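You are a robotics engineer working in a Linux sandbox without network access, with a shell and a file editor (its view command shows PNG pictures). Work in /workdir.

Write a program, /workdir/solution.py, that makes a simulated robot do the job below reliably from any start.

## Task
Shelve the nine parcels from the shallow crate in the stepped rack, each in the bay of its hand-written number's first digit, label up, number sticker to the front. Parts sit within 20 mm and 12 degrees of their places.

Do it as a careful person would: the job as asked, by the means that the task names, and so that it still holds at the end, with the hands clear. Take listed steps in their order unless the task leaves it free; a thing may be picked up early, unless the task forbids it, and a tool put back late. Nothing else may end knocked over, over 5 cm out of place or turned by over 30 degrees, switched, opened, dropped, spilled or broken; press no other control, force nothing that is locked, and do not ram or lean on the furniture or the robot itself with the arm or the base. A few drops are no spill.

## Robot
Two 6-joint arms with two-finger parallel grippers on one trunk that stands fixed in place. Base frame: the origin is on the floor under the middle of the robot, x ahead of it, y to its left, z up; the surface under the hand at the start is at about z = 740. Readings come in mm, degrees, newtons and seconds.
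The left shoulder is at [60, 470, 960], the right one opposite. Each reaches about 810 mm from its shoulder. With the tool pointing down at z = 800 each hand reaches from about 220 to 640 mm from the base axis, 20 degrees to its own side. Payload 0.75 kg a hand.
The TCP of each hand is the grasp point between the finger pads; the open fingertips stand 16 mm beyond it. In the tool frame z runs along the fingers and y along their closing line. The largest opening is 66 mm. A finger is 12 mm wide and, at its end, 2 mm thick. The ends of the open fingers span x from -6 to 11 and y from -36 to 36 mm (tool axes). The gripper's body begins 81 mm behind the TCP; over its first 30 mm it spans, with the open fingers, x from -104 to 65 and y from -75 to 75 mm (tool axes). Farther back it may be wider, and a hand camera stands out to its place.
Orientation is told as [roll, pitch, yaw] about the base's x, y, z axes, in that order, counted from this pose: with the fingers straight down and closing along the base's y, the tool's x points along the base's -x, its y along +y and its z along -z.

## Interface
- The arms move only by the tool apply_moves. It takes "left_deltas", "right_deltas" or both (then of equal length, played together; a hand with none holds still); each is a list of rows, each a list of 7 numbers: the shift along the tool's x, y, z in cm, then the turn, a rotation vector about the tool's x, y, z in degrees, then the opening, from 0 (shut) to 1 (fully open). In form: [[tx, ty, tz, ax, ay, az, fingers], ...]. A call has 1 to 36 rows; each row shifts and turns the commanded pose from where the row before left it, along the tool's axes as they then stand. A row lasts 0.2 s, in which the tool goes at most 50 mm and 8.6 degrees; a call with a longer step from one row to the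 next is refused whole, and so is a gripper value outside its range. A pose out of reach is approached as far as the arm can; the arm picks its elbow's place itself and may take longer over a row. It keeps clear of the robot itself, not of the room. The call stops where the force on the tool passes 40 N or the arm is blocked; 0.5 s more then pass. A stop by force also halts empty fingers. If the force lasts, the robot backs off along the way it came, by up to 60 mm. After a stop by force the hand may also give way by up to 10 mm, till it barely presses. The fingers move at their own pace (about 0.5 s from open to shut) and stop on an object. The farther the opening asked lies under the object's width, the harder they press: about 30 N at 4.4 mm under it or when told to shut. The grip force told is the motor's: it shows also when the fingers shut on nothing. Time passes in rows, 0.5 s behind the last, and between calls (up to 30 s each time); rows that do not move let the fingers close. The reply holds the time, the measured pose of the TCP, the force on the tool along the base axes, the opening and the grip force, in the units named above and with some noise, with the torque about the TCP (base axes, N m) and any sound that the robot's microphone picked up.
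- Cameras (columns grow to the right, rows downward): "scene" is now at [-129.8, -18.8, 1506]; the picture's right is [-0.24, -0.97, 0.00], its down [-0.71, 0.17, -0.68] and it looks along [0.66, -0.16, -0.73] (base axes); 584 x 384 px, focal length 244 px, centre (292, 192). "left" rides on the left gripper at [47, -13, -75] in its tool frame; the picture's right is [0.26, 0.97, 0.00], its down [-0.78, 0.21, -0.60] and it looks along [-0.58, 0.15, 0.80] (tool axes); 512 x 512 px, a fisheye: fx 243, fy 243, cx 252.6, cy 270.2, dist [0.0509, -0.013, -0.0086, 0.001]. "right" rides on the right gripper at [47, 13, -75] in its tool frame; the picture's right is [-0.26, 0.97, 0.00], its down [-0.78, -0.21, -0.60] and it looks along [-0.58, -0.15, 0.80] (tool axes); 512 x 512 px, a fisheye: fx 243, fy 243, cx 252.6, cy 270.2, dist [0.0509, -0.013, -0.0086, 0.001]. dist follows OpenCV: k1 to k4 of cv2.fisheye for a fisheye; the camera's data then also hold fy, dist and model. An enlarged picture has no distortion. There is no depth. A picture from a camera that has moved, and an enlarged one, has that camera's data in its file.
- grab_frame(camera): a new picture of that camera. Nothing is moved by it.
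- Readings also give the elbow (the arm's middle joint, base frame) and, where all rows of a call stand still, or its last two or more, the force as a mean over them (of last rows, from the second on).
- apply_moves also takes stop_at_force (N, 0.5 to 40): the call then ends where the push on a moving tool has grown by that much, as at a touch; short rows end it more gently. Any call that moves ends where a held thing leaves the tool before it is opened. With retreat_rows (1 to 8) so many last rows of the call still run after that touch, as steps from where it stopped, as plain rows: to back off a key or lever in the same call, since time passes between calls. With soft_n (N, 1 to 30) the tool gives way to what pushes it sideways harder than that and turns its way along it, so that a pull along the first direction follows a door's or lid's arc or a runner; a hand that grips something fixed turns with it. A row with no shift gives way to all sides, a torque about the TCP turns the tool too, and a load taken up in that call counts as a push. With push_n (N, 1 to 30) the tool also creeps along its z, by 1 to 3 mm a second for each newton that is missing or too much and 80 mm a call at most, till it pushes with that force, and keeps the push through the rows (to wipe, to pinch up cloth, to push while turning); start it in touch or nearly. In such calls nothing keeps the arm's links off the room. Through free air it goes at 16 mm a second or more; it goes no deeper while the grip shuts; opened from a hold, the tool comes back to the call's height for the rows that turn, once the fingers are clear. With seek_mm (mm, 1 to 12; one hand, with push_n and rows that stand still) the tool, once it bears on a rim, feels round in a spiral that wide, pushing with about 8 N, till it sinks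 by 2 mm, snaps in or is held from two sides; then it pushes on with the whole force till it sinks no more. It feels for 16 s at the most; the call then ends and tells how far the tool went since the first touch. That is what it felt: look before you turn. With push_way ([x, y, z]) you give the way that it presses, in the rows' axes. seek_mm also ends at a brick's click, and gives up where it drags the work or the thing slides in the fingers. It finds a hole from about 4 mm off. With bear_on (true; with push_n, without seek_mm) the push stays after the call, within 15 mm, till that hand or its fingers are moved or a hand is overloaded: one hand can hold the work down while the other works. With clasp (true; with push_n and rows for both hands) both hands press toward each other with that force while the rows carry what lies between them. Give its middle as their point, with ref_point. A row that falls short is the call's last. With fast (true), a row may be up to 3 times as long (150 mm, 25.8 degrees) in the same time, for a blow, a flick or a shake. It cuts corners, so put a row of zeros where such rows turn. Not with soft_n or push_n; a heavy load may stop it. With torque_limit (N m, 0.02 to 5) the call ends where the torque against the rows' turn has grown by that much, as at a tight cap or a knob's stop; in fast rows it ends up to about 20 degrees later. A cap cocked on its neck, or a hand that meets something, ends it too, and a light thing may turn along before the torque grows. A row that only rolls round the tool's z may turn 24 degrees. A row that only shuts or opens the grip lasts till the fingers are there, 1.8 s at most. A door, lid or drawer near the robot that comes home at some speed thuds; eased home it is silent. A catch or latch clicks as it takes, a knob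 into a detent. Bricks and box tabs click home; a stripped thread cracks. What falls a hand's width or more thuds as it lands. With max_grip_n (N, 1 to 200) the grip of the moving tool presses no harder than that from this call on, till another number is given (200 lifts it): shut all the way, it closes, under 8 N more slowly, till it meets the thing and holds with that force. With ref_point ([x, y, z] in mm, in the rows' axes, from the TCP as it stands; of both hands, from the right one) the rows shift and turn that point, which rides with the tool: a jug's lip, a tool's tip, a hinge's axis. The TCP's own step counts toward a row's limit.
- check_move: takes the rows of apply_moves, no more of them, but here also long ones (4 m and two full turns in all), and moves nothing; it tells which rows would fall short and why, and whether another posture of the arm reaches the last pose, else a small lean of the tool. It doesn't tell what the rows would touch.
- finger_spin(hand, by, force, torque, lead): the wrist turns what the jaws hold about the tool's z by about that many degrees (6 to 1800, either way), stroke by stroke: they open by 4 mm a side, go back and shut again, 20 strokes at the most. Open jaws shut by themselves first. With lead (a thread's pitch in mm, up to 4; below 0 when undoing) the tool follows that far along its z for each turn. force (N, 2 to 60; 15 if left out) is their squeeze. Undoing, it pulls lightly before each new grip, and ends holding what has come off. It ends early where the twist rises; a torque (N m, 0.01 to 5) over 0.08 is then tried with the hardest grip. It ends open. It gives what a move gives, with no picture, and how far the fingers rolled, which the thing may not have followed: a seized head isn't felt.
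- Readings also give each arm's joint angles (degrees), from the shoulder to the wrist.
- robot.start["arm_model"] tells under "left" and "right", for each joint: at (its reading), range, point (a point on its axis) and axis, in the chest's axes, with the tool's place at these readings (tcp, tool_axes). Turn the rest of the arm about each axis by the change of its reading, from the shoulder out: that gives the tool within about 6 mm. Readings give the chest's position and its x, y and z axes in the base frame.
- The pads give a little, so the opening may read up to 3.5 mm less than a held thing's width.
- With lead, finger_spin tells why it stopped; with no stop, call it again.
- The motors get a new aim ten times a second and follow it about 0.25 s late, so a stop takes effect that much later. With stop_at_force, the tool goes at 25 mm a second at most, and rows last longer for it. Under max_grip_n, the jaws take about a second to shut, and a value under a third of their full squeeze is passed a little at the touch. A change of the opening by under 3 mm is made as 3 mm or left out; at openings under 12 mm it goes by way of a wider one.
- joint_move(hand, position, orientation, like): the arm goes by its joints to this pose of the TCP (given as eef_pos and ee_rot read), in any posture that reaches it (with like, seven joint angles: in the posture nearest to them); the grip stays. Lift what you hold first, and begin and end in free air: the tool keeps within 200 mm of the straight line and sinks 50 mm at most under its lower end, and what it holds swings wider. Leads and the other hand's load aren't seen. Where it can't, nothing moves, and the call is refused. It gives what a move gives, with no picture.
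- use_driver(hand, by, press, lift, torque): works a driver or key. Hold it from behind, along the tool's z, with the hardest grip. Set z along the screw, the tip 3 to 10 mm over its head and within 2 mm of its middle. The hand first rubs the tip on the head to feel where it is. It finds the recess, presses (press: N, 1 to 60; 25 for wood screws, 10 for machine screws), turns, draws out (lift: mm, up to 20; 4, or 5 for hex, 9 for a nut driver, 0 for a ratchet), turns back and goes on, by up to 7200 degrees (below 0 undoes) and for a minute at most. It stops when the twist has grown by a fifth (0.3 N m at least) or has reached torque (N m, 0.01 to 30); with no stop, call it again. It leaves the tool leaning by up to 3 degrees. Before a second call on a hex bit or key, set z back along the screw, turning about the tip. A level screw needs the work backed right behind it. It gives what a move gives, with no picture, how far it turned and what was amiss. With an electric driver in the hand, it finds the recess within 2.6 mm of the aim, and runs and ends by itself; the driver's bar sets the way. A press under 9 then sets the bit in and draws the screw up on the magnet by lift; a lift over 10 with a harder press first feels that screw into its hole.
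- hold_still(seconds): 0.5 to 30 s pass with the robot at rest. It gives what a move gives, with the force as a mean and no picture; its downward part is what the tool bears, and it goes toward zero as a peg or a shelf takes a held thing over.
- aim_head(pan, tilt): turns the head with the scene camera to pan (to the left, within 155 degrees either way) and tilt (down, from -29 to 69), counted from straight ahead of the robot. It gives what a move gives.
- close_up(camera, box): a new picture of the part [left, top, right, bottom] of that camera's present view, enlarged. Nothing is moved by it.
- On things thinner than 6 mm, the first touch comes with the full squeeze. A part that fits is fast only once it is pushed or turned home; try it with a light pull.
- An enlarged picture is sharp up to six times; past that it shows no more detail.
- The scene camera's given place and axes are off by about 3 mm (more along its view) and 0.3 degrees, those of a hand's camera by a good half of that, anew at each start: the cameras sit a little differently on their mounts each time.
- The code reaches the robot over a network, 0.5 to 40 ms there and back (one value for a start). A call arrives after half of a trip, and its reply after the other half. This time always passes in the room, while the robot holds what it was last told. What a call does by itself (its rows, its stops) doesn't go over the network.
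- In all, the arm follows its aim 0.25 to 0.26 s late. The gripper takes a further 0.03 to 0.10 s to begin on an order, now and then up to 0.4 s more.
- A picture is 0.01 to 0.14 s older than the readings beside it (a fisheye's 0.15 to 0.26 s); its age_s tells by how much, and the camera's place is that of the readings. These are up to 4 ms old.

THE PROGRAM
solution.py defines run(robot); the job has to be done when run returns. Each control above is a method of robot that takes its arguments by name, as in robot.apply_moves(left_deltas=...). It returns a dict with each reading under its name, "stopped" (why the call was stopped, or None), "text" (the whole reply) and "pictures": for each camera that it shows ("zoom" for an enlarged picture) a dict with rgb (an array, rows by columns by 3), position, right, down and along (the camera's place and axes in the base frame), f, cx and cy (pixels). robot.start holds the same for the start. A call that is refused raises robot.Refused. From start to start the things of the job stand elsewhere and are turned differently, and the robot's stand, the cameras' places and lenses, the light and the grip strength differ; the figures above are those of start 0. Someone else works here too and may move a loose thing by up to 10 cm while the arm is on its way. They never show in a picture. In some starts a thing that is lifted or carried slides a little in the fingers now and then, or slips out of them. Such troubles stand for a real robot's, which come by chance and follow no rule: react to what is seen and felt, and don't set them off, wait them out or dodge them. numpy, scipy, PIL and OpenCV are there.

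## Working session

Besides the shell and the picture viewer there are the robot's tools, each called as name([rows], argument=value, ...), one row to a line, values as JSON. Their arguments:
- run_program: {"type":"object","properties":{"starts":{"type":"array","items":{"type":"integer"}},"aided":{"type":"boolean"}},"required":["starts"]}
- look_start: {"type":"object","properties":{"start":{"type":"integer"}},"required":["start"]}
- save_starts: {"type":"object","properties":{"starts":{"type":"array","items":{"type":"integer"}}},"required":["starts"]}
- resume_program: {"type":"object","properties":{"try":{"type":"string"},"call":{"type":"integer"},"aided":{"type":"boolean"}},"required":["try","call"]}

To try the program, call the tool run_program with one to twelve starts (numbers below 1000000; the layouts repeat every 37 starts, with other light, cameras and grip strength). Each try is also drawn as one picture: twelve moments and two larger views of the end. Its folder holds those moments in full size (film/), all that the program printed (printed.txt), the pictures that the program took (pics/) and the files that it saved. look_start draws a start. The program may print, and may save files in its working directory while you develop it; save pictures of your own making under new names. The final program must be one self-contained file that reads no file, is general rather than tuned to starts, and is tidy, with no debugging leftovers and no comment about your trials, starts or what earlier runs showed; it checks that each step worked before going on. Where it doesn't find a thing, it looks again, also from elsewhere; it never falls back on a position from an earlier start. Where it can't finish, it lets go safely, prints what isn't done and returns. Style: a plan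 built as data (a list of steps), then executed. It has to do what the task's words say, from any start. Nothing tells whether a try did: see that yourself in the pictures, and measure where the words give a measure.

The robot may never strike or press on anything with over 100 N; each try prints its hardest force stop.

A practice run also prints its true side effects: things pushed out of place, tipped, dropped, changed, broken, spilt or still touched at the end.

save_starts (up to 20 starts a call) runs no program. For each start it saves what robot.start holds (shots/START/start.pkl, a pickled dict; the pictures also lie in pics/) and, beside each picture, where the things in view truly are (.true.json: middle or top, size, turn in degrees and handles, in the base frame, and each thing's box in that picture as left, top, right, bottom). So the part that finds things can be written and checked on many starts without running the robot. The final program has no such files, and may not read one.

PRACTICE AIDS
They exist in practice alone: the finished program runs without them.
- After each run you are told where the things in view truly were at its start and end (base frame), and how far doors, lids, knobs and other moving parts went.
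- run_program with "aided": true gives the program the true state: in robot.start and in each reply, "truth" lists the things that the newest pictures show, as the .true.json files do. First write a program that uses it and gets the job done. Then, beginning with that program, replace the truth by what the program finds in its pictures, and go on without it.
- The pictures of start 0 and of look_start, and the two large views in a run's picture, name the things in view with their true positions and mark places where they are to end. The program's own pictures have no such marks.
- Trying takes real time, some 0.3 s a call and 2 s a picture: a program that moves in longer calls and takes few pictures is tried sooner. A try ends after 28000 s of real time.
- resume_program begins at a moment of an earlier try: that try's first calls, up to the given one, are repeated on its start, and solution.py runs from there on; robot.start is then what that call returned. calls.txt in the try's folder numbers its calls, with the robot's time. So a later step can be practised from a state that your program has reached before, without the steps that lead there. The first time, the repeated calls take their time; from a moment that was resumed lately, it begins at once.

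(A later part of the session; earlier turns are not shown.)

```bash
cd /workdir && cat src/d_rack.py src/e_parcels.py
```

```text
# ---------------------------------------------------------------- the rack

RACK_SIZE = np.array([271.0, 394.0, 205.0])
BAY_PITCH = 76.0
BAY_LENGTH = 128.0
DIVIDER_HEIGHT = 27.0
STEPS = ({"bays": (1, 2, 3, 4, 5), "front": -134.3, "floor": 40.5, "plate": 28.4},
         {"bays": (6, 7, 8, 9), "front": 3.5, "floor": 106.5, "plate": 93.3})


def step_of(bay):
    return STEPS[0] if bay in STEPS[0]["bays"] else STEPS[1]


def bay_middle(bay):
    """Middle of a bay's floor in the rack's axes (x from its front to its back)."""
    step = step_of(bay)
    return np.array([step["front"] + 2 + BAY_LENGTH / 2, (np.mean(step["bays"]) - bay) * BAY_PITCH, step["floor"]])


def plate_corners():
    """The yellow number plates, one on the floor and one on the front of each bay."""
    square = np.array([[-15, 25], [-15, -25], [15, -25], [15, 25]], float)
    plates = []
    for bay in range(1, 10):
        step, y = step_of(bay), bay_middle(bay)[1]
        plates.append([[step["front"] + 30.3 + a, y + b, step["floor"]] for a, b in square])
        plates.append([[step["front"], y + b, step["plate"] + a] for a, b in square])
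    return np.array(plates)


PLATES = plate_corners()


def rack_steps(rack):
    return [rack.part((step["front"], RACK_SIZE[0] / 2), SPAN * RACK_SIZE[1] / 2, (0, step["floor"])) for step in STEPS]


def rack_parts(rack):
    """The rack as solid boxes, for keeping clear of it."""
    back = RACK_SIZE[0] / 2
    parts = [rack.part((back - 3, back), SPAN * RACK_SIZE[1] / 2, (0, RACK_SIZE[2])), *rack_steps(rack)]
    for step in STEPS:
        for k in range(len(step["bays"]) + 1):
            y = (k - len(step["bays"]) / 2) * BAY_PITCH
            parts.append(rack.part((step["front"], step["front"] + BAY_LENGTH + 4), (y - 5, y + 5),
                                   (step["floor"], step["floor"] + DIVIDER_HEIGHT)))
    return parts


def yellowness(rgb):
    c = rgb.astype(np.float32)
    red, green, blue = cv2.split(cv2.GaussianBlur(c, (0, 0), 0.8))
    return (np.minimum(red, green) - blue) / (np.maximum(red, green) + 8)


def plate_probes():
    """Points just inside and just outside the plates' rims."""
    middle = PLATES.mean(1, keepdims=True)
    sides = (PLATES + np.roll(PLATES, 1, axis=1)) / 2 - middle
    inside = np.concatenate([middle + (PLATES - middle) * 0.7, middle + sides * 0.75], axis=1)
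    return inside.reshape(-1, 3), (middle + sides * 1.3).reshape(-1, 3)


def plate_edges(view, yellow, rack, reach):
    """Pairs points on the plates' rims with the yellow edges within `reach` pixels of them."""
    plates = rack.world(PLATES)
    sides = (np.roll(plates, -1, axis=1) - plates)[:, :, None]
    points = plates[:, :, None] + sides * np.linspace(0.15, 0.85, 5)[:, None]
    pixels = view.project(points)
    along = unit(view.project(points + 0.01 * sides) - pixels)
    normals = np.stack([-along[..., 1], along[..., 0]], axis=-1)
    depth = ((pixels - view.project(plates.mean(1))[:, None, None]) * normals).sum(-1, keepdims=True)
    normals = normals * np.sign(depth)
    facing = np.cross(sides[:, 0, 0], sides[:, 1, 0])
    open_to_view = (unit(facing) * unit(view.position - plates.mean(1))).sum(-1) > 0.15
    offsets = np.arange(-reach - 2, reach + 2.1, 0.5)
    profile = view.sample(yellow, pixels[..., None, :] + normals[..., None, :] * offsets[:, None])
    drop = np.nan_to_num(profile[..., :-8] - profile[..., 8:]) * (profile[..., :-8] > 0.5)
    peak = drop.max(-1, keepdims=True)
    near = np.abs(np.arange(drop.shape[-1]) - drop.argmax(-1)[..., None]) < 7
    weight = np.maximum(drop - 0.6 * peak, 0) * near
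    shift = (weight * offsets[4:-4]).sum(-1) / (weight.sum(-1) + 1e-9)
    good = (peak[..., 0] > 0.33) & (np.abs(shift) < reach - 0.7) & (np.abs(depth[..., 0]) > 2.5)
    good &= open_to_view[:, None, None]
    return rack.local(points[good]), (pixels + normals * shift[..., None])[good], normals[good]


def fit_plates(yellow, setting, guess, prior, reaches):
    """Fit parameters so that the plates meet their edges; `setting` maps them to (view, rack).

    Returns the parameters, the information that the edges give on them, and the number of edges met.
    """
    whiten = np.linalg.cholesky(np.linalg.inv(prior)).T
    x = np.array(guess, float)
    for reach in reaches:
        view, rack = setting(x)
        points, pixels, normals = plate_edges(view, yellow, rack, reach)

        def misses(values):
            view, rack = setting(values)
            return ((view.project(rack.world(points)) - pixels) * normals).sum(-1)

        for _ in range(3):
            miss = misses(x)
            jacobian = np.array([misses(x + 0.01 * step) - miss for step in np.eye(len(x))]).T / 0.01
            weighted = jacobian.T / (1 + (miss / (reach / 4)) ** 2) / 4
            information = weighted @ jacobian
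            x = x - np.linalg.solve(information + whiten.T @ whiten, weighted @ miss + whiten.T @ whiten @ x)
    return x, information, int((np.abs(misses(x)) < 1.3).sum())


def plate_mask(yellow, blur):
    return cv2.GaussianBlur(np.clip((yellow - 0.35) / 0.25, 0, 1), (0, 0), blur)


def spot_rack(view):
    """Rough place of the rack anywhere on the table."""
    inside, outside = plate_probes()
    spots = lattice(np.arange(250, 660, 10), np.arange(-700, 700, 10), [TABLE_Z])
    return Box(*best_place(view, plate_mask(yellowness(view.rgb), 1.0), PLATES.mean(1), outside[::2], spots,
                           range(-24, 25, 6)), RACK_SIZE)


def fit_rack(view, rough):
    """Exact place of the rack in an enlarged picture, or None."""
    yellow = yellowness(view.rgb)
    inside, outside = plate_probes()
    spots = rough.foot + lattice(np.arange(-96, 97, 6), np.arange(-96, 97, 6), [0])
    foot, heading = best_place(view, plate_mask(yellow, 2.0), inside[::2], outside, spots,
                               rough.heading + np.arange(-12, 13, 2))

    def setting(x):
        return view, Box(foot + [x[0], x[1], 0], heading + x[2], RACK_SIZE)

    x, _, count = fit_plates(yellow, setting, np.zeros(3), np.diag([20.0, 20.0, 5.0]) ** 2, (7, 5, 3, 3))
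    return setting(x)[1] if count >= 40 else None


def sight_rack(arm, view, rack):
    """Correct the arm's error model from a picture of the plates; returns the number of edges met."""
    pivot, doubt = arm.pose()[0], arm.doubt()
    yellow = yellowness(view.rgb)

    def setting(x):
        return view.moved(pivot, x[:3], turn(x[3:])), rack

    guesses, reaches = [np.zeros(6)], (6, 4, 3)
    if np.trace(doubt[3:, 3:]) > 1.5 ** 2:
        turns = best_turns(view, pivot, plate_mask(yellow, 2.5), *(rack.world(points) for points in plate_probes()))
        guesses, reaches = [np.r_[0, 0, 0, spin] for spin in turns[:4]], (9, 7, 5, 3, 3)
    x, information, count = max((fit_plates(yellow, setting, guess, doubt, reaches) for guess in guesses),
                                key=lambda fit: fit[2])
    if count >= 30:
        arm.learn(x, information)
    return count


# ---------------------------------------------------------------- the crate and the parcels

CRATE_SIZE = np.array([308.0, 428.0, 58.0])
CRATE_FLOOR = TABLE_Z + 5
CRATE_WALL = 10.0
USUAL_PARCEL = np.array([108.0, 52.0, 68.0])
TOP_PATCH = np.array([160.0, 90.0])
PRINT_PATCH = np.array([84.0, 44.0])
GOOD_LIKENESS = 0.55


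@dataclass
class Parcel:
    """The box heads away from the number sticker; a sighting is a view with the box as it stood in it."""
    box: Box
    sightings: list
    height_doubt: float = 15.0
    shelved: bool = False
    lost: bool = False

    def reframe(self, ahead, left, swing):
        """Take another middle and heading on the same parcel."""
        self.box = self.box.moved(ahead, left, swing)
        self.sightings = [(view, box.moved(ahead, left, swing)) for view, box in self.sightings]

    def note(self, view):
        """Keep a view as a sighting if it shows the parcel where it is thought to be."""
        likeness, box = match_top(view, top_picture(*self.sightings[0]), self.box, 8, (-2, 0, 2))
        if likeness > GOOD_LIKENESS:
            self.sightings.append((view, box))

    def match(self, view, box, reach, swings=(0,)):
        """Where near a box a view shows this parcel: (likeness, box)."""
        return max((match_top(view, top_picture(*self.sightings[k]), box, reach, swings) for k in (0, -1)), key=first)

    def locate(self, view, reach):
        """Like `match` near the present box, with the level of the top taken from the size of its print."""
        likeness, box = self.match(view, self.box, reach, range(-12, 13, 4))
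        for step in (6.0, 2.0):
            likeness, box = max((self.match(view, at_level(box, view.position, box.foot[2] + rise), 3,
                                            (-step / 4, 0, step / 4)) for rise in step * np.arange(-2, 3)), key=first)
        return likeness, box


def find_crate(view, middle, reach, headings, step=3):
    """The place near a middle at which the crate's dark rim stands out best from the table."""
    spots = [*middle[:2], TABLE_Z] + lattice(*[np.arange(-reach, reach + 1, step)] * 2, [0])
    grey = cv2.GaussianBlur(view.rgb.max(-1).astype(np.float32), (0, 0), 1.0)
    dark = -np.clip(grey / np.median(grey), 0.5, 0.95)
    half, height = CRATE_SIZE[:2] / 2, CRATE_SIZE[2]
    run = np.linspace(-0.9, 0.9, 7)
    sides = np.vstack([lattice([1], run), lattice(run, [-1, 1]), lattice([-1], run)])
    normals = np.where(np.abs(sides) == 1, sides, 0)
    rim = np.c_[sides * half - normals * 4, np.full(len(sides), height)]
    hidden_foot = (normals * (middle[:2] + sides * half - view.position[:2])).sum(1) > 0
    beyond = np.c_[sides * half + normals * 7, height * hidden_foot]
    return Box(*best_place(view, dark, rim, beyond, spots, headings), CRATE_SIZE)


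def refind_crate(view, crate):
    rough = find_crate(view, crate.foot, 108, crate.heading + np.arange(-30, 31, 2), step=6)
    return find_crate(view, rough.foot, 9, rough.heading + np.arange(-2, 3))


def without_print(grey, radius):
    disc = cv2.getStructuringElement(cv2.MORPH_ELLIPSE, (2 * radius + 1,) * 2)
    return cv2.morphologyEx(grey, cv2.MORPH_CLOSE, disc).astype(np.float32)


def whiteness(picture, radius):
    """How white a picture is with the print on it filled in, and that print."""
    blue = cv2.GaussianBlur(picture.min(-1), (0, 0), 0.7)
    filled = without_print(blue, radius)
    return filled, filled - blue


def find_labels(view, middle, length, width):
    """Boxes of the usual size under the printed labels that lie near a level patch."""
    flat = view.flatten(view.rgb, middle, 0, length, width, 1.0)
    white, ink = whiteness(flat, 3)
    level = np.percentile(white, 98)
    printed = cv2.dilate((ink > 0.17 * level).astype(np.uint8), np.ones((9, 9), np.uint8))
    mask = ((white > 0.62 * level) & (printed > 0)).astype(np.uint8)
    mask = cv2.morphologyEx(cv2.morphologyEx(mask, cv2.MORPH_CLOSE, np.ones((5, 5))), cv2.MORPH_OPEN, np.ones((9, 9)))
    boxes = []
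    for outline in cv2.findContours(mask, cv2.RETR_EXTERNAL, cv2.CHAIN_APPROX_NONE)[0]:
        (column, row), (across, along), angle = cv2.minAreaRect(outline)
        if across > along:
            across, along, angle = along, across, angle + 90
        if 24 < across < 56 and 48 < along < 105 and cv2.contourArea(outline) > 0.55 * across * along:
            top = middle + [length / 2 - row - 0.5, width / 2 - column - 0.5, 0]
            boxes.append(Box(top - UP * USUAL_PARCEL[2], wrap(-angle, 180), USUAL_PARCEL.copy()))
    return boxes


def top_picture(view, box, step=0.5):
    return view.flatten(view.rgb, box.top, box.heading, *TOP_PATCH, step)


def shrink(picture):
    return cv2.resize(picture, None, fx=0.5, fy=0.5, interpolation=cv2.INTER_AREA)


def print_pattern(picture):
    """The print in a picture of 1 mm to the pixel, without the light and shade across it."""
    grey = picture.astype(np.float32).mean(-1)
    return cv2.GaussianBlur(grey, (0, 0), 0.9) - cv2.GaussianBlur(grey, (0, 0), 7)


def peak_of(scores):
    """Place of the highest score, to a fraction of an entry."""
    place = np.array(np.unravel_index(scores.argmax(), scores.shape))
    padded, fine = np.pad(scores, 1, mode="edge"), []
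    for axis in np.eye(scores.ndim, dtype=int):
        before, here, after = (padded[tuple(place + 1 + k * axis)] for k in (-1, 0, 1))
        fine.append((before - after) / min(2 * (before + after - 2 * here), -1e-9))
    return place + fine


def match_top(view, top, box, reach, swings=(0,)):
    """Where near a box a picture of a parcel's top fits best: (likeness, box)."""
    margin = ((TOP_PATCH - PRINT_PATCH) / 2).astype(int)
    pattern = print_pattern(shrink(top))[margin[0]:-margin[0], margin[1]:-margin[1]]
    found = []
    for swing in swings:
        flat = shrink(view.flatten(view.rgb, box.top, box.heading + swing, *(PRINT_PATCH + 2 * reach + 24), 0.5))
        scores = cv2.matchTemplate(print_pattern(flat)[12:-12, 12:-12], pattern, cv2.TM_CCOEFF_NORMED)
        found.append((float(scores.max()), box.moved(0, 0, swing).moved(*(reach - peak_of(scores)), 0)))
    return max(found, key=first)


def search_top(view, top, middle, length, width):
    """The likeliest places on a level patch for a picture of a parcel's top: (likeness, middle, heading)."""
    flat = shrink(print_pattern(view.flatten(view.rgb, middle, 0, length, width, 1.0)))
    margin = ((TOP_PATCH - PRINT_PATCH) / 2).astype(int)
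    pattern = shrink(print_pattern(shrink(top))[margin[0]:-margin[0], margin[1]:-margin[1]])
    layers = np.pad(np.dstack([pattern - pattern.mean(), np.ones_like(pattern)]), ((3, 3), (13, 13), (0, 0)))
    found = []
    for heading in range(-180, 180, 6):
        turned, mask = cv2.split(cv2.warpAffine(layers, cv2.getRotationMatrix2D((23.5, 23.5), heading, 1), (48, 48)))
        energy = np.maximum(cv2.matchTemplate(flat * flat, mask, cv2.TM_CCORR), 0) + 4 * mask.sum()
        scores = cv2.matchTemplate(flat, turned, cv2.TM_CCORR) / np.sqrt(energy * (turned ** 2).sum())
        row, column = 2 * (peak_of(scores) + 24)
        found.append((float(scores.max()), middle + [length / 2 - row, width / 2 - column, 0], heading))
    return sorted(found, key=first, reverse=True)[:3]


def raised(box, eye, rise):
    """A box made taller, its top kept on the line of sight from an eye."""
    shift = (box.top - eye) * rise / (box.top - eye)[2]
    return Box(box.foot + shift * [1, 1, 0], box.heading, box.size + UP * rise)


def at_level(box, eye, level):
    """A box with its foot at another level, its top kept on the line of sight from an eye."""
    return replace(box, foot=box.foot + (box.top - eye) * (level - box.foot[2]) / (box.top - eye)[2])


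def sight_labels(arm, parcels):
    """From a hand's picture of labels first seen from the head, learn the arm's errors and the parcels' heights.

    Returns the number of labels that agree.
    """
    view, pivot, doubt = arm.look(), arm.pose()[0], arm.doubt()
    x = np.zeros(6 + len(parcels))
    whiten = np.linalg.cholesky(np.linalg.inv(block_diag(doubt, *[p.height_doubt ** 2 for p in parcels]))).T
    if np.trace(doubt[3:, 3:]) > 1.5 ** 2:
        white = cv2.GaussianBlur(whiteness(view.rgb, 2)[0], (0, 0), 2.5)
        probes = lattice((-22, 0, 22), (-10, 10), [0]), lattice((-30, 0, 30), (-38, 38), [0])
        x[3:6] = best_turns(view, pivot, white, *(np.vstack([p.box.world(points + UP * p.box.size[2]) for p in parcels])
                                                  for points in probes))[0]
    heads = [parcel.sightings[0][0] for parcel in parcels]

    def setting(x):
        boxes = [raised(parcel.box, head.position, rise) for parcel, head, rise in zip(parcels, heads, x[6:])]
        return view.moved(pivot, x[:3], turn(x[3:6])), boxes

    def misses(x):
        moved, boxes = setting(x)
        return ((moved.project([box.top for box in boxes]) - pixels) * trust[:, None]).ravel()

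    for reach in (32, 14, 8):
        moved, boxes = setting(x)
        matches = [match_top(moved, top_picture(head, box), box, reach) for head, box in zip(heads, boxes)]
        pixels = moved.project([box.top for _, box in matches])
        trust = np.array([0.8 * (likeness > 0.5) for likeness, _ in matches])
        fit = least_squares(lambda x: np.r_[misses(x), whiten @ x], x, loss="soft_l1", x_scale="jac")
        x = fit.x
    agreeing = (np.abs(misses(x)).reshape(-1, 2).max(1) < 2.5) & (trust > 0)
    if agreeing.sum() >= 4:
        spread = np.linalg.inv(fit.jac.T @ fit.jac)
        arm.learn(x[:6], np.linalg.inv(spread[:6, :6]) - np.linalg.inv(doubt))
        moved, boxes = setting(x)
        for parcel, head, box, variance in zip(parcels, heads, boxes, np.diag(spread)[6:]):
            parcel.box, parcel.height_doubt = box, max(np.sqrt(variance), 1.5)
            parcel.sightings[0] = head, box
            parcel.note(moved)
    return int(agreeing.sum())


def square_up(parcel):
    """Fit the parcel's box to the edges of its top, which alone keep their place from sighting to sighting."""
    shades = []
    for sighting in parcel.sightings:
        red = without_print(shrink(top_picture(*sighting))[..., 0], 2)
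        cardboard = np.percentile(red[38:-38, 23:-23], 15)
        shades.append(np.log(np.clip(red, 0.2 * cardboard + 1, 1.3 * cardboard + 2)))
    middle, fits = (TOP_PATCH - 1) / 2, []
    for swing in range(-14, 15):
        rotation = cv2.getRotationMatrix2D(tuple(middle[::-1]), -swing, 1.0)
        turned = np.array([cv2.warpAffine(shade, rotation, shade.shape[::-1]) for shade in shades])
        score, edges = 0.0, []
        for axis, span, (nearest, farthest), weight in ((1, 17, (42, 66), 1.0), (2, 45, (20, 31), 2.0)):
            slope = np.gradient(turned, axis=axis).swapaxes(axis, 2)
            across = np.abs(np.arange(slope.shape[1]) - middle[2 - axis]) < span
            offsets = middle[axis - 1] - np.arange(slope.shape[2])
            for sign in (1, -1):
                profile = np.clip(sign * slope[:, across], 0, 0.12).mean((0, 1))
                profile *= (nearest < sign * offsets) & (sign * offsets < farthest)
                score += weight * profile.max()
                edges.append(middle[axis - 1] - peak_of(profile)[0])
        fits.append((score, swing, edges))
    _, swing, (back, front, left, right) = max(fits)
    parcel.reframe(0, 0, swing)
    parcel.reframe((back + front) / 2, (left + right) / 2, 0)
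    parcel.box = replace(parcel.box, size=np.array([back - front, left - right, parcel.box.size[2]]))
```

```bash
cd /workdir && cat src/e_reading.py src/f_scene.py src/g_hold.py src/g_plan.py
```

```text
# ---------------------------------------------------------------- reading the labels

# Pen strokes of the digits, as points "xy" on a grid of 10 by 10.
DIGIT_STROKES = (
    (0, "40 11 03 06 18 49 78 96 93 81 40"),
    (1, "50 59"), (1, "23 70 79"),
    (2, "02 21 50 81 83 55 27 09 99"),
    (3, "11 40 71 82 63 34 75 96 88 49 08"), (3, "10 90 44 85 97 78 49 08"),
    (4, "30 05 06 96|72 79"), (4, "70 06 96|70 79"),
    (5, "90 20 14 53 84 96 88 49 08"), (5, "90 21 14 65 87 68 39 08"),
    (6, "70 41 13 06 18 49 88 96 75 44 15"), (6, "81 50 21 04 07 29 69 97 95 64 34 06"),
    (7, "00 90 55 39"), (7, "00 90 39|25 85"),
    (8, "50 11 13 44 86 88 49 08 06 44 83 81 50"),
    (9, "92 70 30 02 14 45 84 92 96 78 49 18"), (9, "91 50 11 03 25 64 92|91 79"))
READING_STEP = 0.25


def glyph_features(ink):
    """Where in a glyph, cut out tightly, the edges run which way."""
    height, width = ink.shape
    spare = max(height // 2 - width, 0) // 2
    small = cv2.resize(np.pad(ink, ((0, 0), (spare, spare))), (22, 30), interpolation=cv2.INTER_AREA)
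    down, across = np.gradient(cv2.GaussianBlur(np.pad(small, 5).astype(np.float32), (0, 0), 1.0))
    direction, strength = np.degrees(np.arctan2(down, across)), np.hypot(down, across)
    maps = [cv2.GaussianBlur(strength * np.maximum(1 - np.abs(wrap(direction - way)) / 45, 0), (0, 0), 2.5)[2::4, 2::4]
            for way in range(0, 360, 45)]
    return unit(np.sqrt(np.ravel(maps)))


def digit_patterns():
    """Features of every digit, drawn with several slants and pens."""
    digits, features = [], []
    for (digit, strokes), slant, pen in product(DIGIT_STROKES, (0, 0.12, 0.25), (9, 16)):
        sheet = np.zeros((140, 140), np.uint8)
        for stroke in strokes.split("|"):
            x, y = np.array([[int(point[0]), int(point[1])] for point in stroke.split()]).T
            cv2.polylines(sheet, [np.int32(np.c_[40 + 5.5 * x - 10 * slant * y, 20 + 10 * y])], False, 1, pen)
        left, top, width, height = cv2.boundingRect(sheet)
        digits.append(digit)
        features.append(glyph_features(sheet[top:top + height, left:left + width].astype(np.float32)))
    return np.array(digits), np.array(features)


PATTERN_DIGITS, PATTERN_FEATURES = digit_patterns()


def label_ink(view, box):
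    """How dark the print is, from 0 to 1, on the white of a label."""
    picture = view.flatten(view.rgb, box.top, box.heading, 96, 52, READING_STEP)
    grey = cv2.GaussianBlur(picture[..., :2].mean(-1, dtype=np.float32), (0, 0), 0.8)
    white = whiteness(picture, 12)[0]
    ink = ((white > 0.55 * np.percentile(white, 85)) * (1 - grey / (without_print(grey, 12) + 1)))[:, 20:-20]
    return np.clip(ink / (np.percentile(ink, 98) + 1e-3), 0, 1)


def upside_down(parcel):
    """A long bar code runs down the right edge of a label whose foot is at the sticker's end."""
    ink = np.median([label_ink(*sighting) for sighting in parcel.sightings], axis=0).astype(np.float32)
    strips = cv2.blur(ink, (10, 100)).max(0)
    return strips[:50].max() > strips[-50:].max()


def first_digit(view, box):
    """Likeness of the hand-written number's first glyph to the digits 0 to 9; zeros where none is found."""
    ink = label_ink(view, box)
    ink = ink[len(ink) // 2 - 16:]
    best = np.zeros(10)
    for level in (0.4, 0.55, 0.7):
        _, parts, stats, _ = cv2.connectedComponentsWithStats((ink > level).astype(np.uint8))
        left, top, width, height = stats[:, :4].T * READING_STEP
        tall = np.flatnonzero((6 < height) & (height < 15) & (top > 0) & (top < 27) & (left > 0))
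        if len(tall) < 2:
            continue
        first = tall[left[tall].argmin()]
        if width[first] < height[first] and left[first] < 15:
            x, y, w, h = stats[first, :4]
            glyph = (ink * cv2.dilate((parts == first).astype(np.uint8), np.ones((3, 3))))[y:y + h, x:x + w]
            likeness = PATTERN_FEATURES @ glyph_features(glyph)
            scores = np.array([likeness[PATTERN_DIGITS == digit].max() for digit in range(10)])
            best = max(best, scores, key=np.max)
    return best


def assign_numbers(parcels):
    """The first digits of the parcels, all different, and by how much the next best assignment falls behind."""
    votes = np.zeros((len(parcels), 9))
    for row, parcel in zip(votes, parcels):
        for sighting in parcel.sightings:
            scores = first_digit(*sighting)[1:]
            row += np.exp((scores - scores.max()) / 0.02) * np.clip((scores.max() - 0.86) / 0.07, 0, 1)
    rows, columns = linear_sum_assignment(votes, maximize=True)
    rivals = []
    for row, column in zip(rows, columns):
        barred = votes.copy()
        barred[row, column] = -1e3
        rivals.append(barred[linear_sum_assignment(barred, maximize=True)].sum())
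    return [int(column) + 1 for column in columns], votes[rows, columns].sum() - max(rivals)


# ---------------------------------------------------------------- what is known of the room

DECK = Box(np.array([DECK_EDGE - 250, 0, DECK_Z - 20]), 0.0, np.array([500.0, 1200.0, 20.0]))
PLACE_TOLERANCE = np.array([13.0, 9.0, 14.0])
TURN_TOLERANCE = 8.0


@dataclass
class Scene:
    rack: Box = None
    crate: Box = None
    parcels: dict = field(default_factory=dict)

    def loose(self):
        return [number for number, parcel in self.parcels.items() if not (parcel.shelved or parcel.lost)]

    def crate_top(self):
        return TABLE_Z + CRATE_SIZE[2]

    def on_deck(self):
        return [number for number in self.loose() if DECK.distance(self.parcels[number].box.foot) < 15]

    def in_bay(self, number):
        """Where a parcel belongs."""
        return Box(self.rack.world(bay_middle(number)), self.rack.heading, self.parcels[number].box.size)

    def sits_right(self, number, box):
        bay = self.in_bay(number)
        return (np.abs(bay.local(box.foot)) < PLACE_TOLERANCE).all() and abs(wrap(box.heading - bay.heading)) < TURN_TOLERANCE

    def settled(self, box, eye):
        """A box slid along the line of sight from an eye till it stands on the rack, deck, crate or table."""
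        half, floor = CRATE_SIZE[:2] / 2, (0, CRATE_FLOOR - TABLE_Z)
        for support in (*rack_steps(self.rack)[::-1], DECK, self.crate.part(half[0] * SPAN, half[1] * SPAN, floor)):
            standing = at_level(box, eye, support.top[2])
            if support.distance(standing.foot) < 1:
                return standing
        return at_level(box, eye, TABLE_Z)

    def obstacles(self, without=()):
        boxes = [DECK, *rack_parts(self.rack)]
        (x, y), height = CRATE_SIZE[:2] / 2, (0, CRATE_SIZE[2])
        for sign in SPAN:
            boxes.append(self.crate.part((sign * x, sign * (x - CRATE_WALL)), (-y, y), height))
            boxes.append(self.crate.part((-x, x), (sign * y, sign * (y - CRATE_WALL)), height))
        return boxes + [parcel.box for number, parcel in self.parcels.items() if not (number in without or parcel.lost)]

    def highest_near(self, box, number):
        """Top of the highest thing around a box, leaving out one parcel."""
        return max([other.top[2] for other in self.obstacles(without=[number]) if other.distance(box.skin()).min() < 70],
                   default=box.foot[2])

    def is_parcel(self, number, view, likeness, box):
        """Whether a match is good, and better than that of any other parcel at the same place."""
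        return likeness > GOOD_LIKENESS and all(parcel.match(view, box, 8, (-3, 0, 3))[0] < likeness
                                                for other, parcel in self.parcels.items() if other != number)

    def confirm(self, number, view):
        """A parcel's box, if a view shows it about where it was."""
        parcel = self.parcels[number]
        likeness, box = parcel.match(view, self.settled(parcel.box, view.position), 16, range(-6, 7, 2))
        return box if self.is_parcel(number, view, likeness, box) else None

    def search(self, number, view, area):
        """A parcel's box, if a view shows it label up anywhere in an area."""
        parcel, matches = self.parcels[number], []
        rise = UP * parcel.box.size[2]
        for level in (CRATE_FLOOR, TABLE_Z + STEPS[0]["floor"], DECK_Z):
            for _, top, heading in search_top(view, top_picture(*parcel.sightings[0]), [*area.foot[:2], level] + rise,
                                              *area.size[:2] + 100):
                box = self.settled(Box(top - rise, heading, parcel.box.size), view.position)
                matches.append(parcel.match(view, box, 8, (-4, -2, 0, 2, 4)))
        return next((box for likeness, box in sorted(matches, key=first, reverse=True)[:4]
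                     if self.is_parcel(number, view, likeness, box)), None)


# ---------------------------------------------------------------- a parcel in the hand

@dataclass
class Hold:
    """How a parcel sits in a hand: the TCP's place over the middle of its foot, and the fingers' lean."""
    side: str
    number: int
    backwards: bool
    ahead: float
    up: float
    pitch: float

    def pose_for(self, box):
        """The hand's pose that puts the held parcel where this box is."""
        return Pose(box.foot, box.heading + 180 * self.backwards, self.pitch).shifted(self.ahead, self.up)

    def in_tool(self, points):
        """From the parcel's axes to the tool's."""
        pose = self.pose_for(Box(np.zeros(3), 0.0, None))
        return (points - pose.position) @ pose.axes


class HoldWatch:
    """Follows a held parcel by the pattern that its top and near end showed to the hand camera at the grip."""

    def __init__(self, view, pose, hold, size):
        position, axes = pose
        self.view, self.first = view.moved(position, -position, axes.T), hold
        length, width, height = size
        across = np.arange(4 - width / 2, width / 2 - 3, 2.5)
        near = length / 2 if hold.backwards else -length / 2
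        top = lattice(np.arange(3 - length / 2, length / 2 - 2, 2.5), across, [height])
        end = lattice([near], across, np.arange(3, height - 2, 2.5))
        points = np.vstack([top, end])
        normals = np.vstack([np.tile(UP, (len(top), 1)), np.tile([np.sign(near), 0, 0], (len(end), 1))])
        rays = self.view.position - hold.in_tool(points)
        facing = (unit(rays) * (hold.in_tool(points + normals) - hold.in_tool(points))).sum(1)
        seen = (facing > 0.2) & (-unit(rays) @ self.view.axes[:, 2] > 0.6)
        self.points, self.weights = points[seen], facing[seen] / facing[seen].sum()

    def shades(self, rgb, blur, holds):
        """The pattern that a picture shows on the parcel, for each way it might be held."""
        grey = np.log(rgb.min(-1).astype(np.float32) + 10)
        image = cv2.GaussianBlur(grey, (0, 0), blur) - cv2.GaussianBlur(grey, (0, 0), 3 * blur)
        values = self.view.sample(image, self.view.project([hold.in_tool(self.points) for hold in holds]), 0.0)
        return unit((values - (values @ self.weights)[:, None]) * np.sqrt(self.weights))

    def find(self, rgb, hold):
        """How the parcel sits in a new picture: (likeness, hold)."""
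        for blur, *changes in ((5, range(-15, 16, 3), range(-9, 34, 3), range(-24, 25, 6)),
                               (3, *[np.arange(-3, 3.1, 1.5)] * 2, range(-6, 7, 2)),
                               (1.5, *[np.arange(-1, 1.1, 0.5)] * 2, range(-2, 3))):
            changes = lattice(*changes)
            holds = [replace(hold, ahead=hold.ahead + ahead, up=hold.up + up, pitch=hold.pitch + pitch)
                     for ahead, up, pitch in changes]
            likeness = self.shades(rgb, blur, holds) @ self.shades(self.view.rgb, blur, [self.first])[0]
            best = np.argmax(likeness - 0.001 * np.linalg.norm(changes, axis=1))
            hold = holds[best]
        return float(likeness[best]), hold

# ---------------------------------------------------------------- planning

GRIP_DEPTH = 15.0
WIDEST_GAP = 66.0
RELAY_SPOT = np.array([DECK_EDGE - 95, 0.0, DECK_Z])
PITCHES = (0, 10, 18, 26, 34, 42, 48)
CAMERA_SEAT = (47.0, -75.0)
TRAVEL_ROOM = 30.0
RELAY_COST = 3.0
UNFIT = 100.0


@dataclass
class Step:
    """One entry of the plan: `action` names the method of Job that carries it out."""
    action: str
    side: str = None
    number: int = None
    backwards: bool = False
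    pitch: float = 0.0
    heading: float = 0.0
    distance: float = 0.0


def hand_points(arm, gap):
    """Points on the outside of a hand, in the tool's axes."""
    fingers = [(x * (8 + 0.2 * k) + 2, y * (gap / 2 + 2 + 0.37 * k), 16 - k)
               for k, x, y in product(range(0, 71, 7), (-1, 1), (-1, 1))]
    rail = lattice((-33, 33), np.linspace(-75, 75, 7), (-81, -111))
    mount = lattice((-104, -65), (-22, 0, 22), (-81, -135))
    camera = lattice((42, 54, 65), np.array([-13, 0, 13]) - 13 * arm.sign, (-70, -95))
    wrist = lattice((-40, 40), (-40, 40), (-160, -220))
    return np.vstack([fingers, rail, mount, camera, wrist])


def grip_on(box, backwards, pitch):
    return Pose(box.top - UP * min(GRIP_DEPTH, box.size[2] - 47), box.heading + 180 * backwards, pitch)


def on_deck(heading, box):
    return Box(RELAY_SPOT, heading, box.size)


def clearances(points, poses, obstacles):
    """Least distance of points that ride with the tool from each obstacle."""
    cloud = np.vstack([points @ pose.axes.T + pose.position for pose in poses])
    return np.array([obstacle.distance(cloud).min() for obstacle in obstacles])


def strain(arm, grip, rise):
    """Cost of the arm's posture at a grip and at `rise` above it."""
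    ease = min(arm.ease(pose.position, pose.axes) for pose in (grip, grip.shifted(up=rise)))
    return UNFIT if ease < 0 else 4 * (1 - ease) ** 2 + grip.pitch / 60


def crowding(arm, grip, gap, obstacles):
    """Cost of each obstacle's nearness to a hand at a grip."""
    room = clearances(hand_points(arm, gap), [grip], obstacles)
    return np.minimum((np.maximum(6 - room, 0) / 4) ** 2, UNFIT)


def ways_to_shelve(arms, scene, number):
    """All ways of taking one parcel to its bay.

    Each is (steps, own cost, cost of each other parcel where it lies, cost of each other parcel in its bay).
    """
    right, box = arms["right"], scene.parcels[number].box
    others = [n for n in scene.loose() if n != number]
    lying = [scene.parcels[n].box for n in others]
    shelved = [scene.in_bay(n) for n in others]
    fixed = scene.obstacles(without=scene.loose())
    rise = max(box.size[2] * 0.5, scene.crate_top() - box.foot[2]) + 10

    def cost_at(arm, place, backwards, pitch, gap, height):
        grip = grip_on(place, backwards, pitch)
        return strain(arm, grip, height) + crowding(arm, grip, gap, fixed).sum()

    def by_number(costs):
        return dict(zip(others, costs))

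    picks = {}
    for side, backwards, pitch in product(arms, (False, True), PITCHES):
        cost = cost_at(arms[side], box, backwards, pitch, WIDEST_GAP, rise)
        if cost < UNFIT:
            picks[side, backwards, pitch] = cost, by_number(
                crowding(arms[side], grip_on(box, backwards, pitch), WIDEST_GAP, lying))
    ways = []
    for pitch in PITCHES[:-1]:
        goal = scene.in_bay(number)
        placing = cost_at(right, goal, False, pitch, box.size[1] + 4, DIVIDER_HEIGHT + 15)
        if placing >= UNFIT:
            continue
        beside = by_number(crowding(right, grip_on(goal, False, pitch), box.size[1] + 4, shelved))
        last = [Step("pick", "right", number, False, pitch), Step("shelve", "right", number)]
        if ("right", False, pitch) in picks:
            cost, among = picks["right", False, pitch]
            ways.append((last, cost + placing, among, beside))
        if number in scene.on_deck() and ("right", False, pitch) in picks:
            continue
        again = {backwards: cost_at(right, on_deck(180.0 * backwards, box), False, pitch, WIDEST_GAP, 50)
                 for backwards in (False, True)}
        for (side, backwards, first_pitch), (cost, among) in picks.items():
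            relay = [Step("pick", side, number, backwards, first_pitch),
                     Step("relay", side, number, heading=180.0 * backwards)]
            ways.append((relay + last, cost + RELAY_COST + again[backwards] + placing, among, beside))
    return ways


def make_plan(arms, scene):
    """The list of steps that shelves the loose parcels in the order that leaves the hands most room."""
    ways = {number: ways_to_shelve(arms, scene, number) for number in scene.loose()}
    tables = {number: (np.array([way[1] for way in options]),
                       *({other: np.array([way[k][other] for way in options]) for other in options[0][k]}
                         for k in (2, 3)))
              for number, options in ways.items() if options}
    on_the_deck = set(scene.on_deck()) & set(tables)
    best = {frozenset(): (0.0, [])}
    for _ in tables:
        longer = {}
        for done, (cost, steps) in best.items():
            for number in on_the_deck - done or set(tables) - done:
                own, among, beside = tables[number]
                costs = own + sum(beside[other] if other in done else among[other] for other in among)
                key, total = done | {number}, cost + costs.min()
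                if key not in longer or total < longer[key][0]:
                    longer[key] = total, steps + ways[number][costs.argmin()][0]
        best = longer
    return next(iter(best.values()))[1]


def outlook(arm, point, distance, heading):
    """A pose from which the hand camera sees a point clear of the fingers, as nearly from above as can be."""
    choices = lattice(range(0, 61, 5), range(-60, 61, 15), (0, 50, 100, 200))
    for pitch, swing, farther in sorted(choices, key=lambda choice: np.abs(choice) @ [1, 0.3, 0.15]):
        axes = tool_axes(heading + swing, pitch)
        pose = Pose(point - axes @ [CAMERA_SEAT[0], 0, CAMERA_SEAT[1] + distance + farther], heading + swing, pitch)
        if pose.position[2] > point[2] + 90 and arm.ease(pose.position, pose.axes) > 0.4:
            return pose
    raise Trouble(f"the {arm.side} hand has no view of {point.round()}")


def route(arm, goal, points, obstacles, pace=35.0):
    """Poses that take the hand to a goal, swinging round the shoulder and over what is in the way."""
    def polar(pose):
        x, y, _ = pose.position - arm.hand * pose.axes[:, 2] - arm.shoulder
        azimuth = np.degrees(np.arctan2(y, x))
        return np.array([np.hypot(x, y), azimuth, pose.position[2], wrap(pose.heading - azimuth), pose.pitch])

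    def pose_of(radius, azimuth, height, swing, pitch):
        level = arm.shoulder + about_z(azimuth)[:, 0] * radius + arm.hand * tool_axes(azimuth + swing, pitch)[:, 2]
        return Pose(np.array([*level[:2], height]), azimuth + swing, pitch)

    here = arm.as_pose()
    start, end = polar(here), polar(goal)
    wanted = np.minimum(clearances(points, [here, goal], obstacles), TRAVEL_ROOM)
    candidates = []
    for higher, inward in sorted(product((0, 25, 50, 90, 130), (0, 40, 90)), key=sum):
        knots = np.array([start + (end - start) * t + [-inward * bulge, 0, higher * bulge, 0, 0]
                          for t, bulge in ((0, 0), (0.05, 0.6), (0.25, 1), (0.75, 1), (0.95, 0.6), (1, 0))])
        poses = []
        for a, b in zip(knots, knots[1:]):
            count = int(max(np.linalg.norm(pose_of(*b).position - pose_of(*a).position) / pace,
                            abs((b - a)[[1, 3]].sum()) / 7, abs(b - a)[4] / 6)) + 1
            poses += [pose_of(*(a + (b - a) * k / count)) for k in range(1, count + 1)]
        room = (clearances(points, poses, obstacles) - wanted).min()
        ease = min(arm.ease(pose.position, pose.axes) for pose in poses[::2])
        candidates.append((min(room, 0) + 60 * min(ease, 0), poses))
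        if candidates[-1][0] > -3:
            break
    poses = max(candidates, key=first)[1]
    if (clearances(points, poses, obstacles) < np.minimum(wanted - 3, 4)).any():
        raise Trouble(f"no clear way for the {arm.side} hand")
    return [(pose.position, pose.axes) for pose in poses]
```

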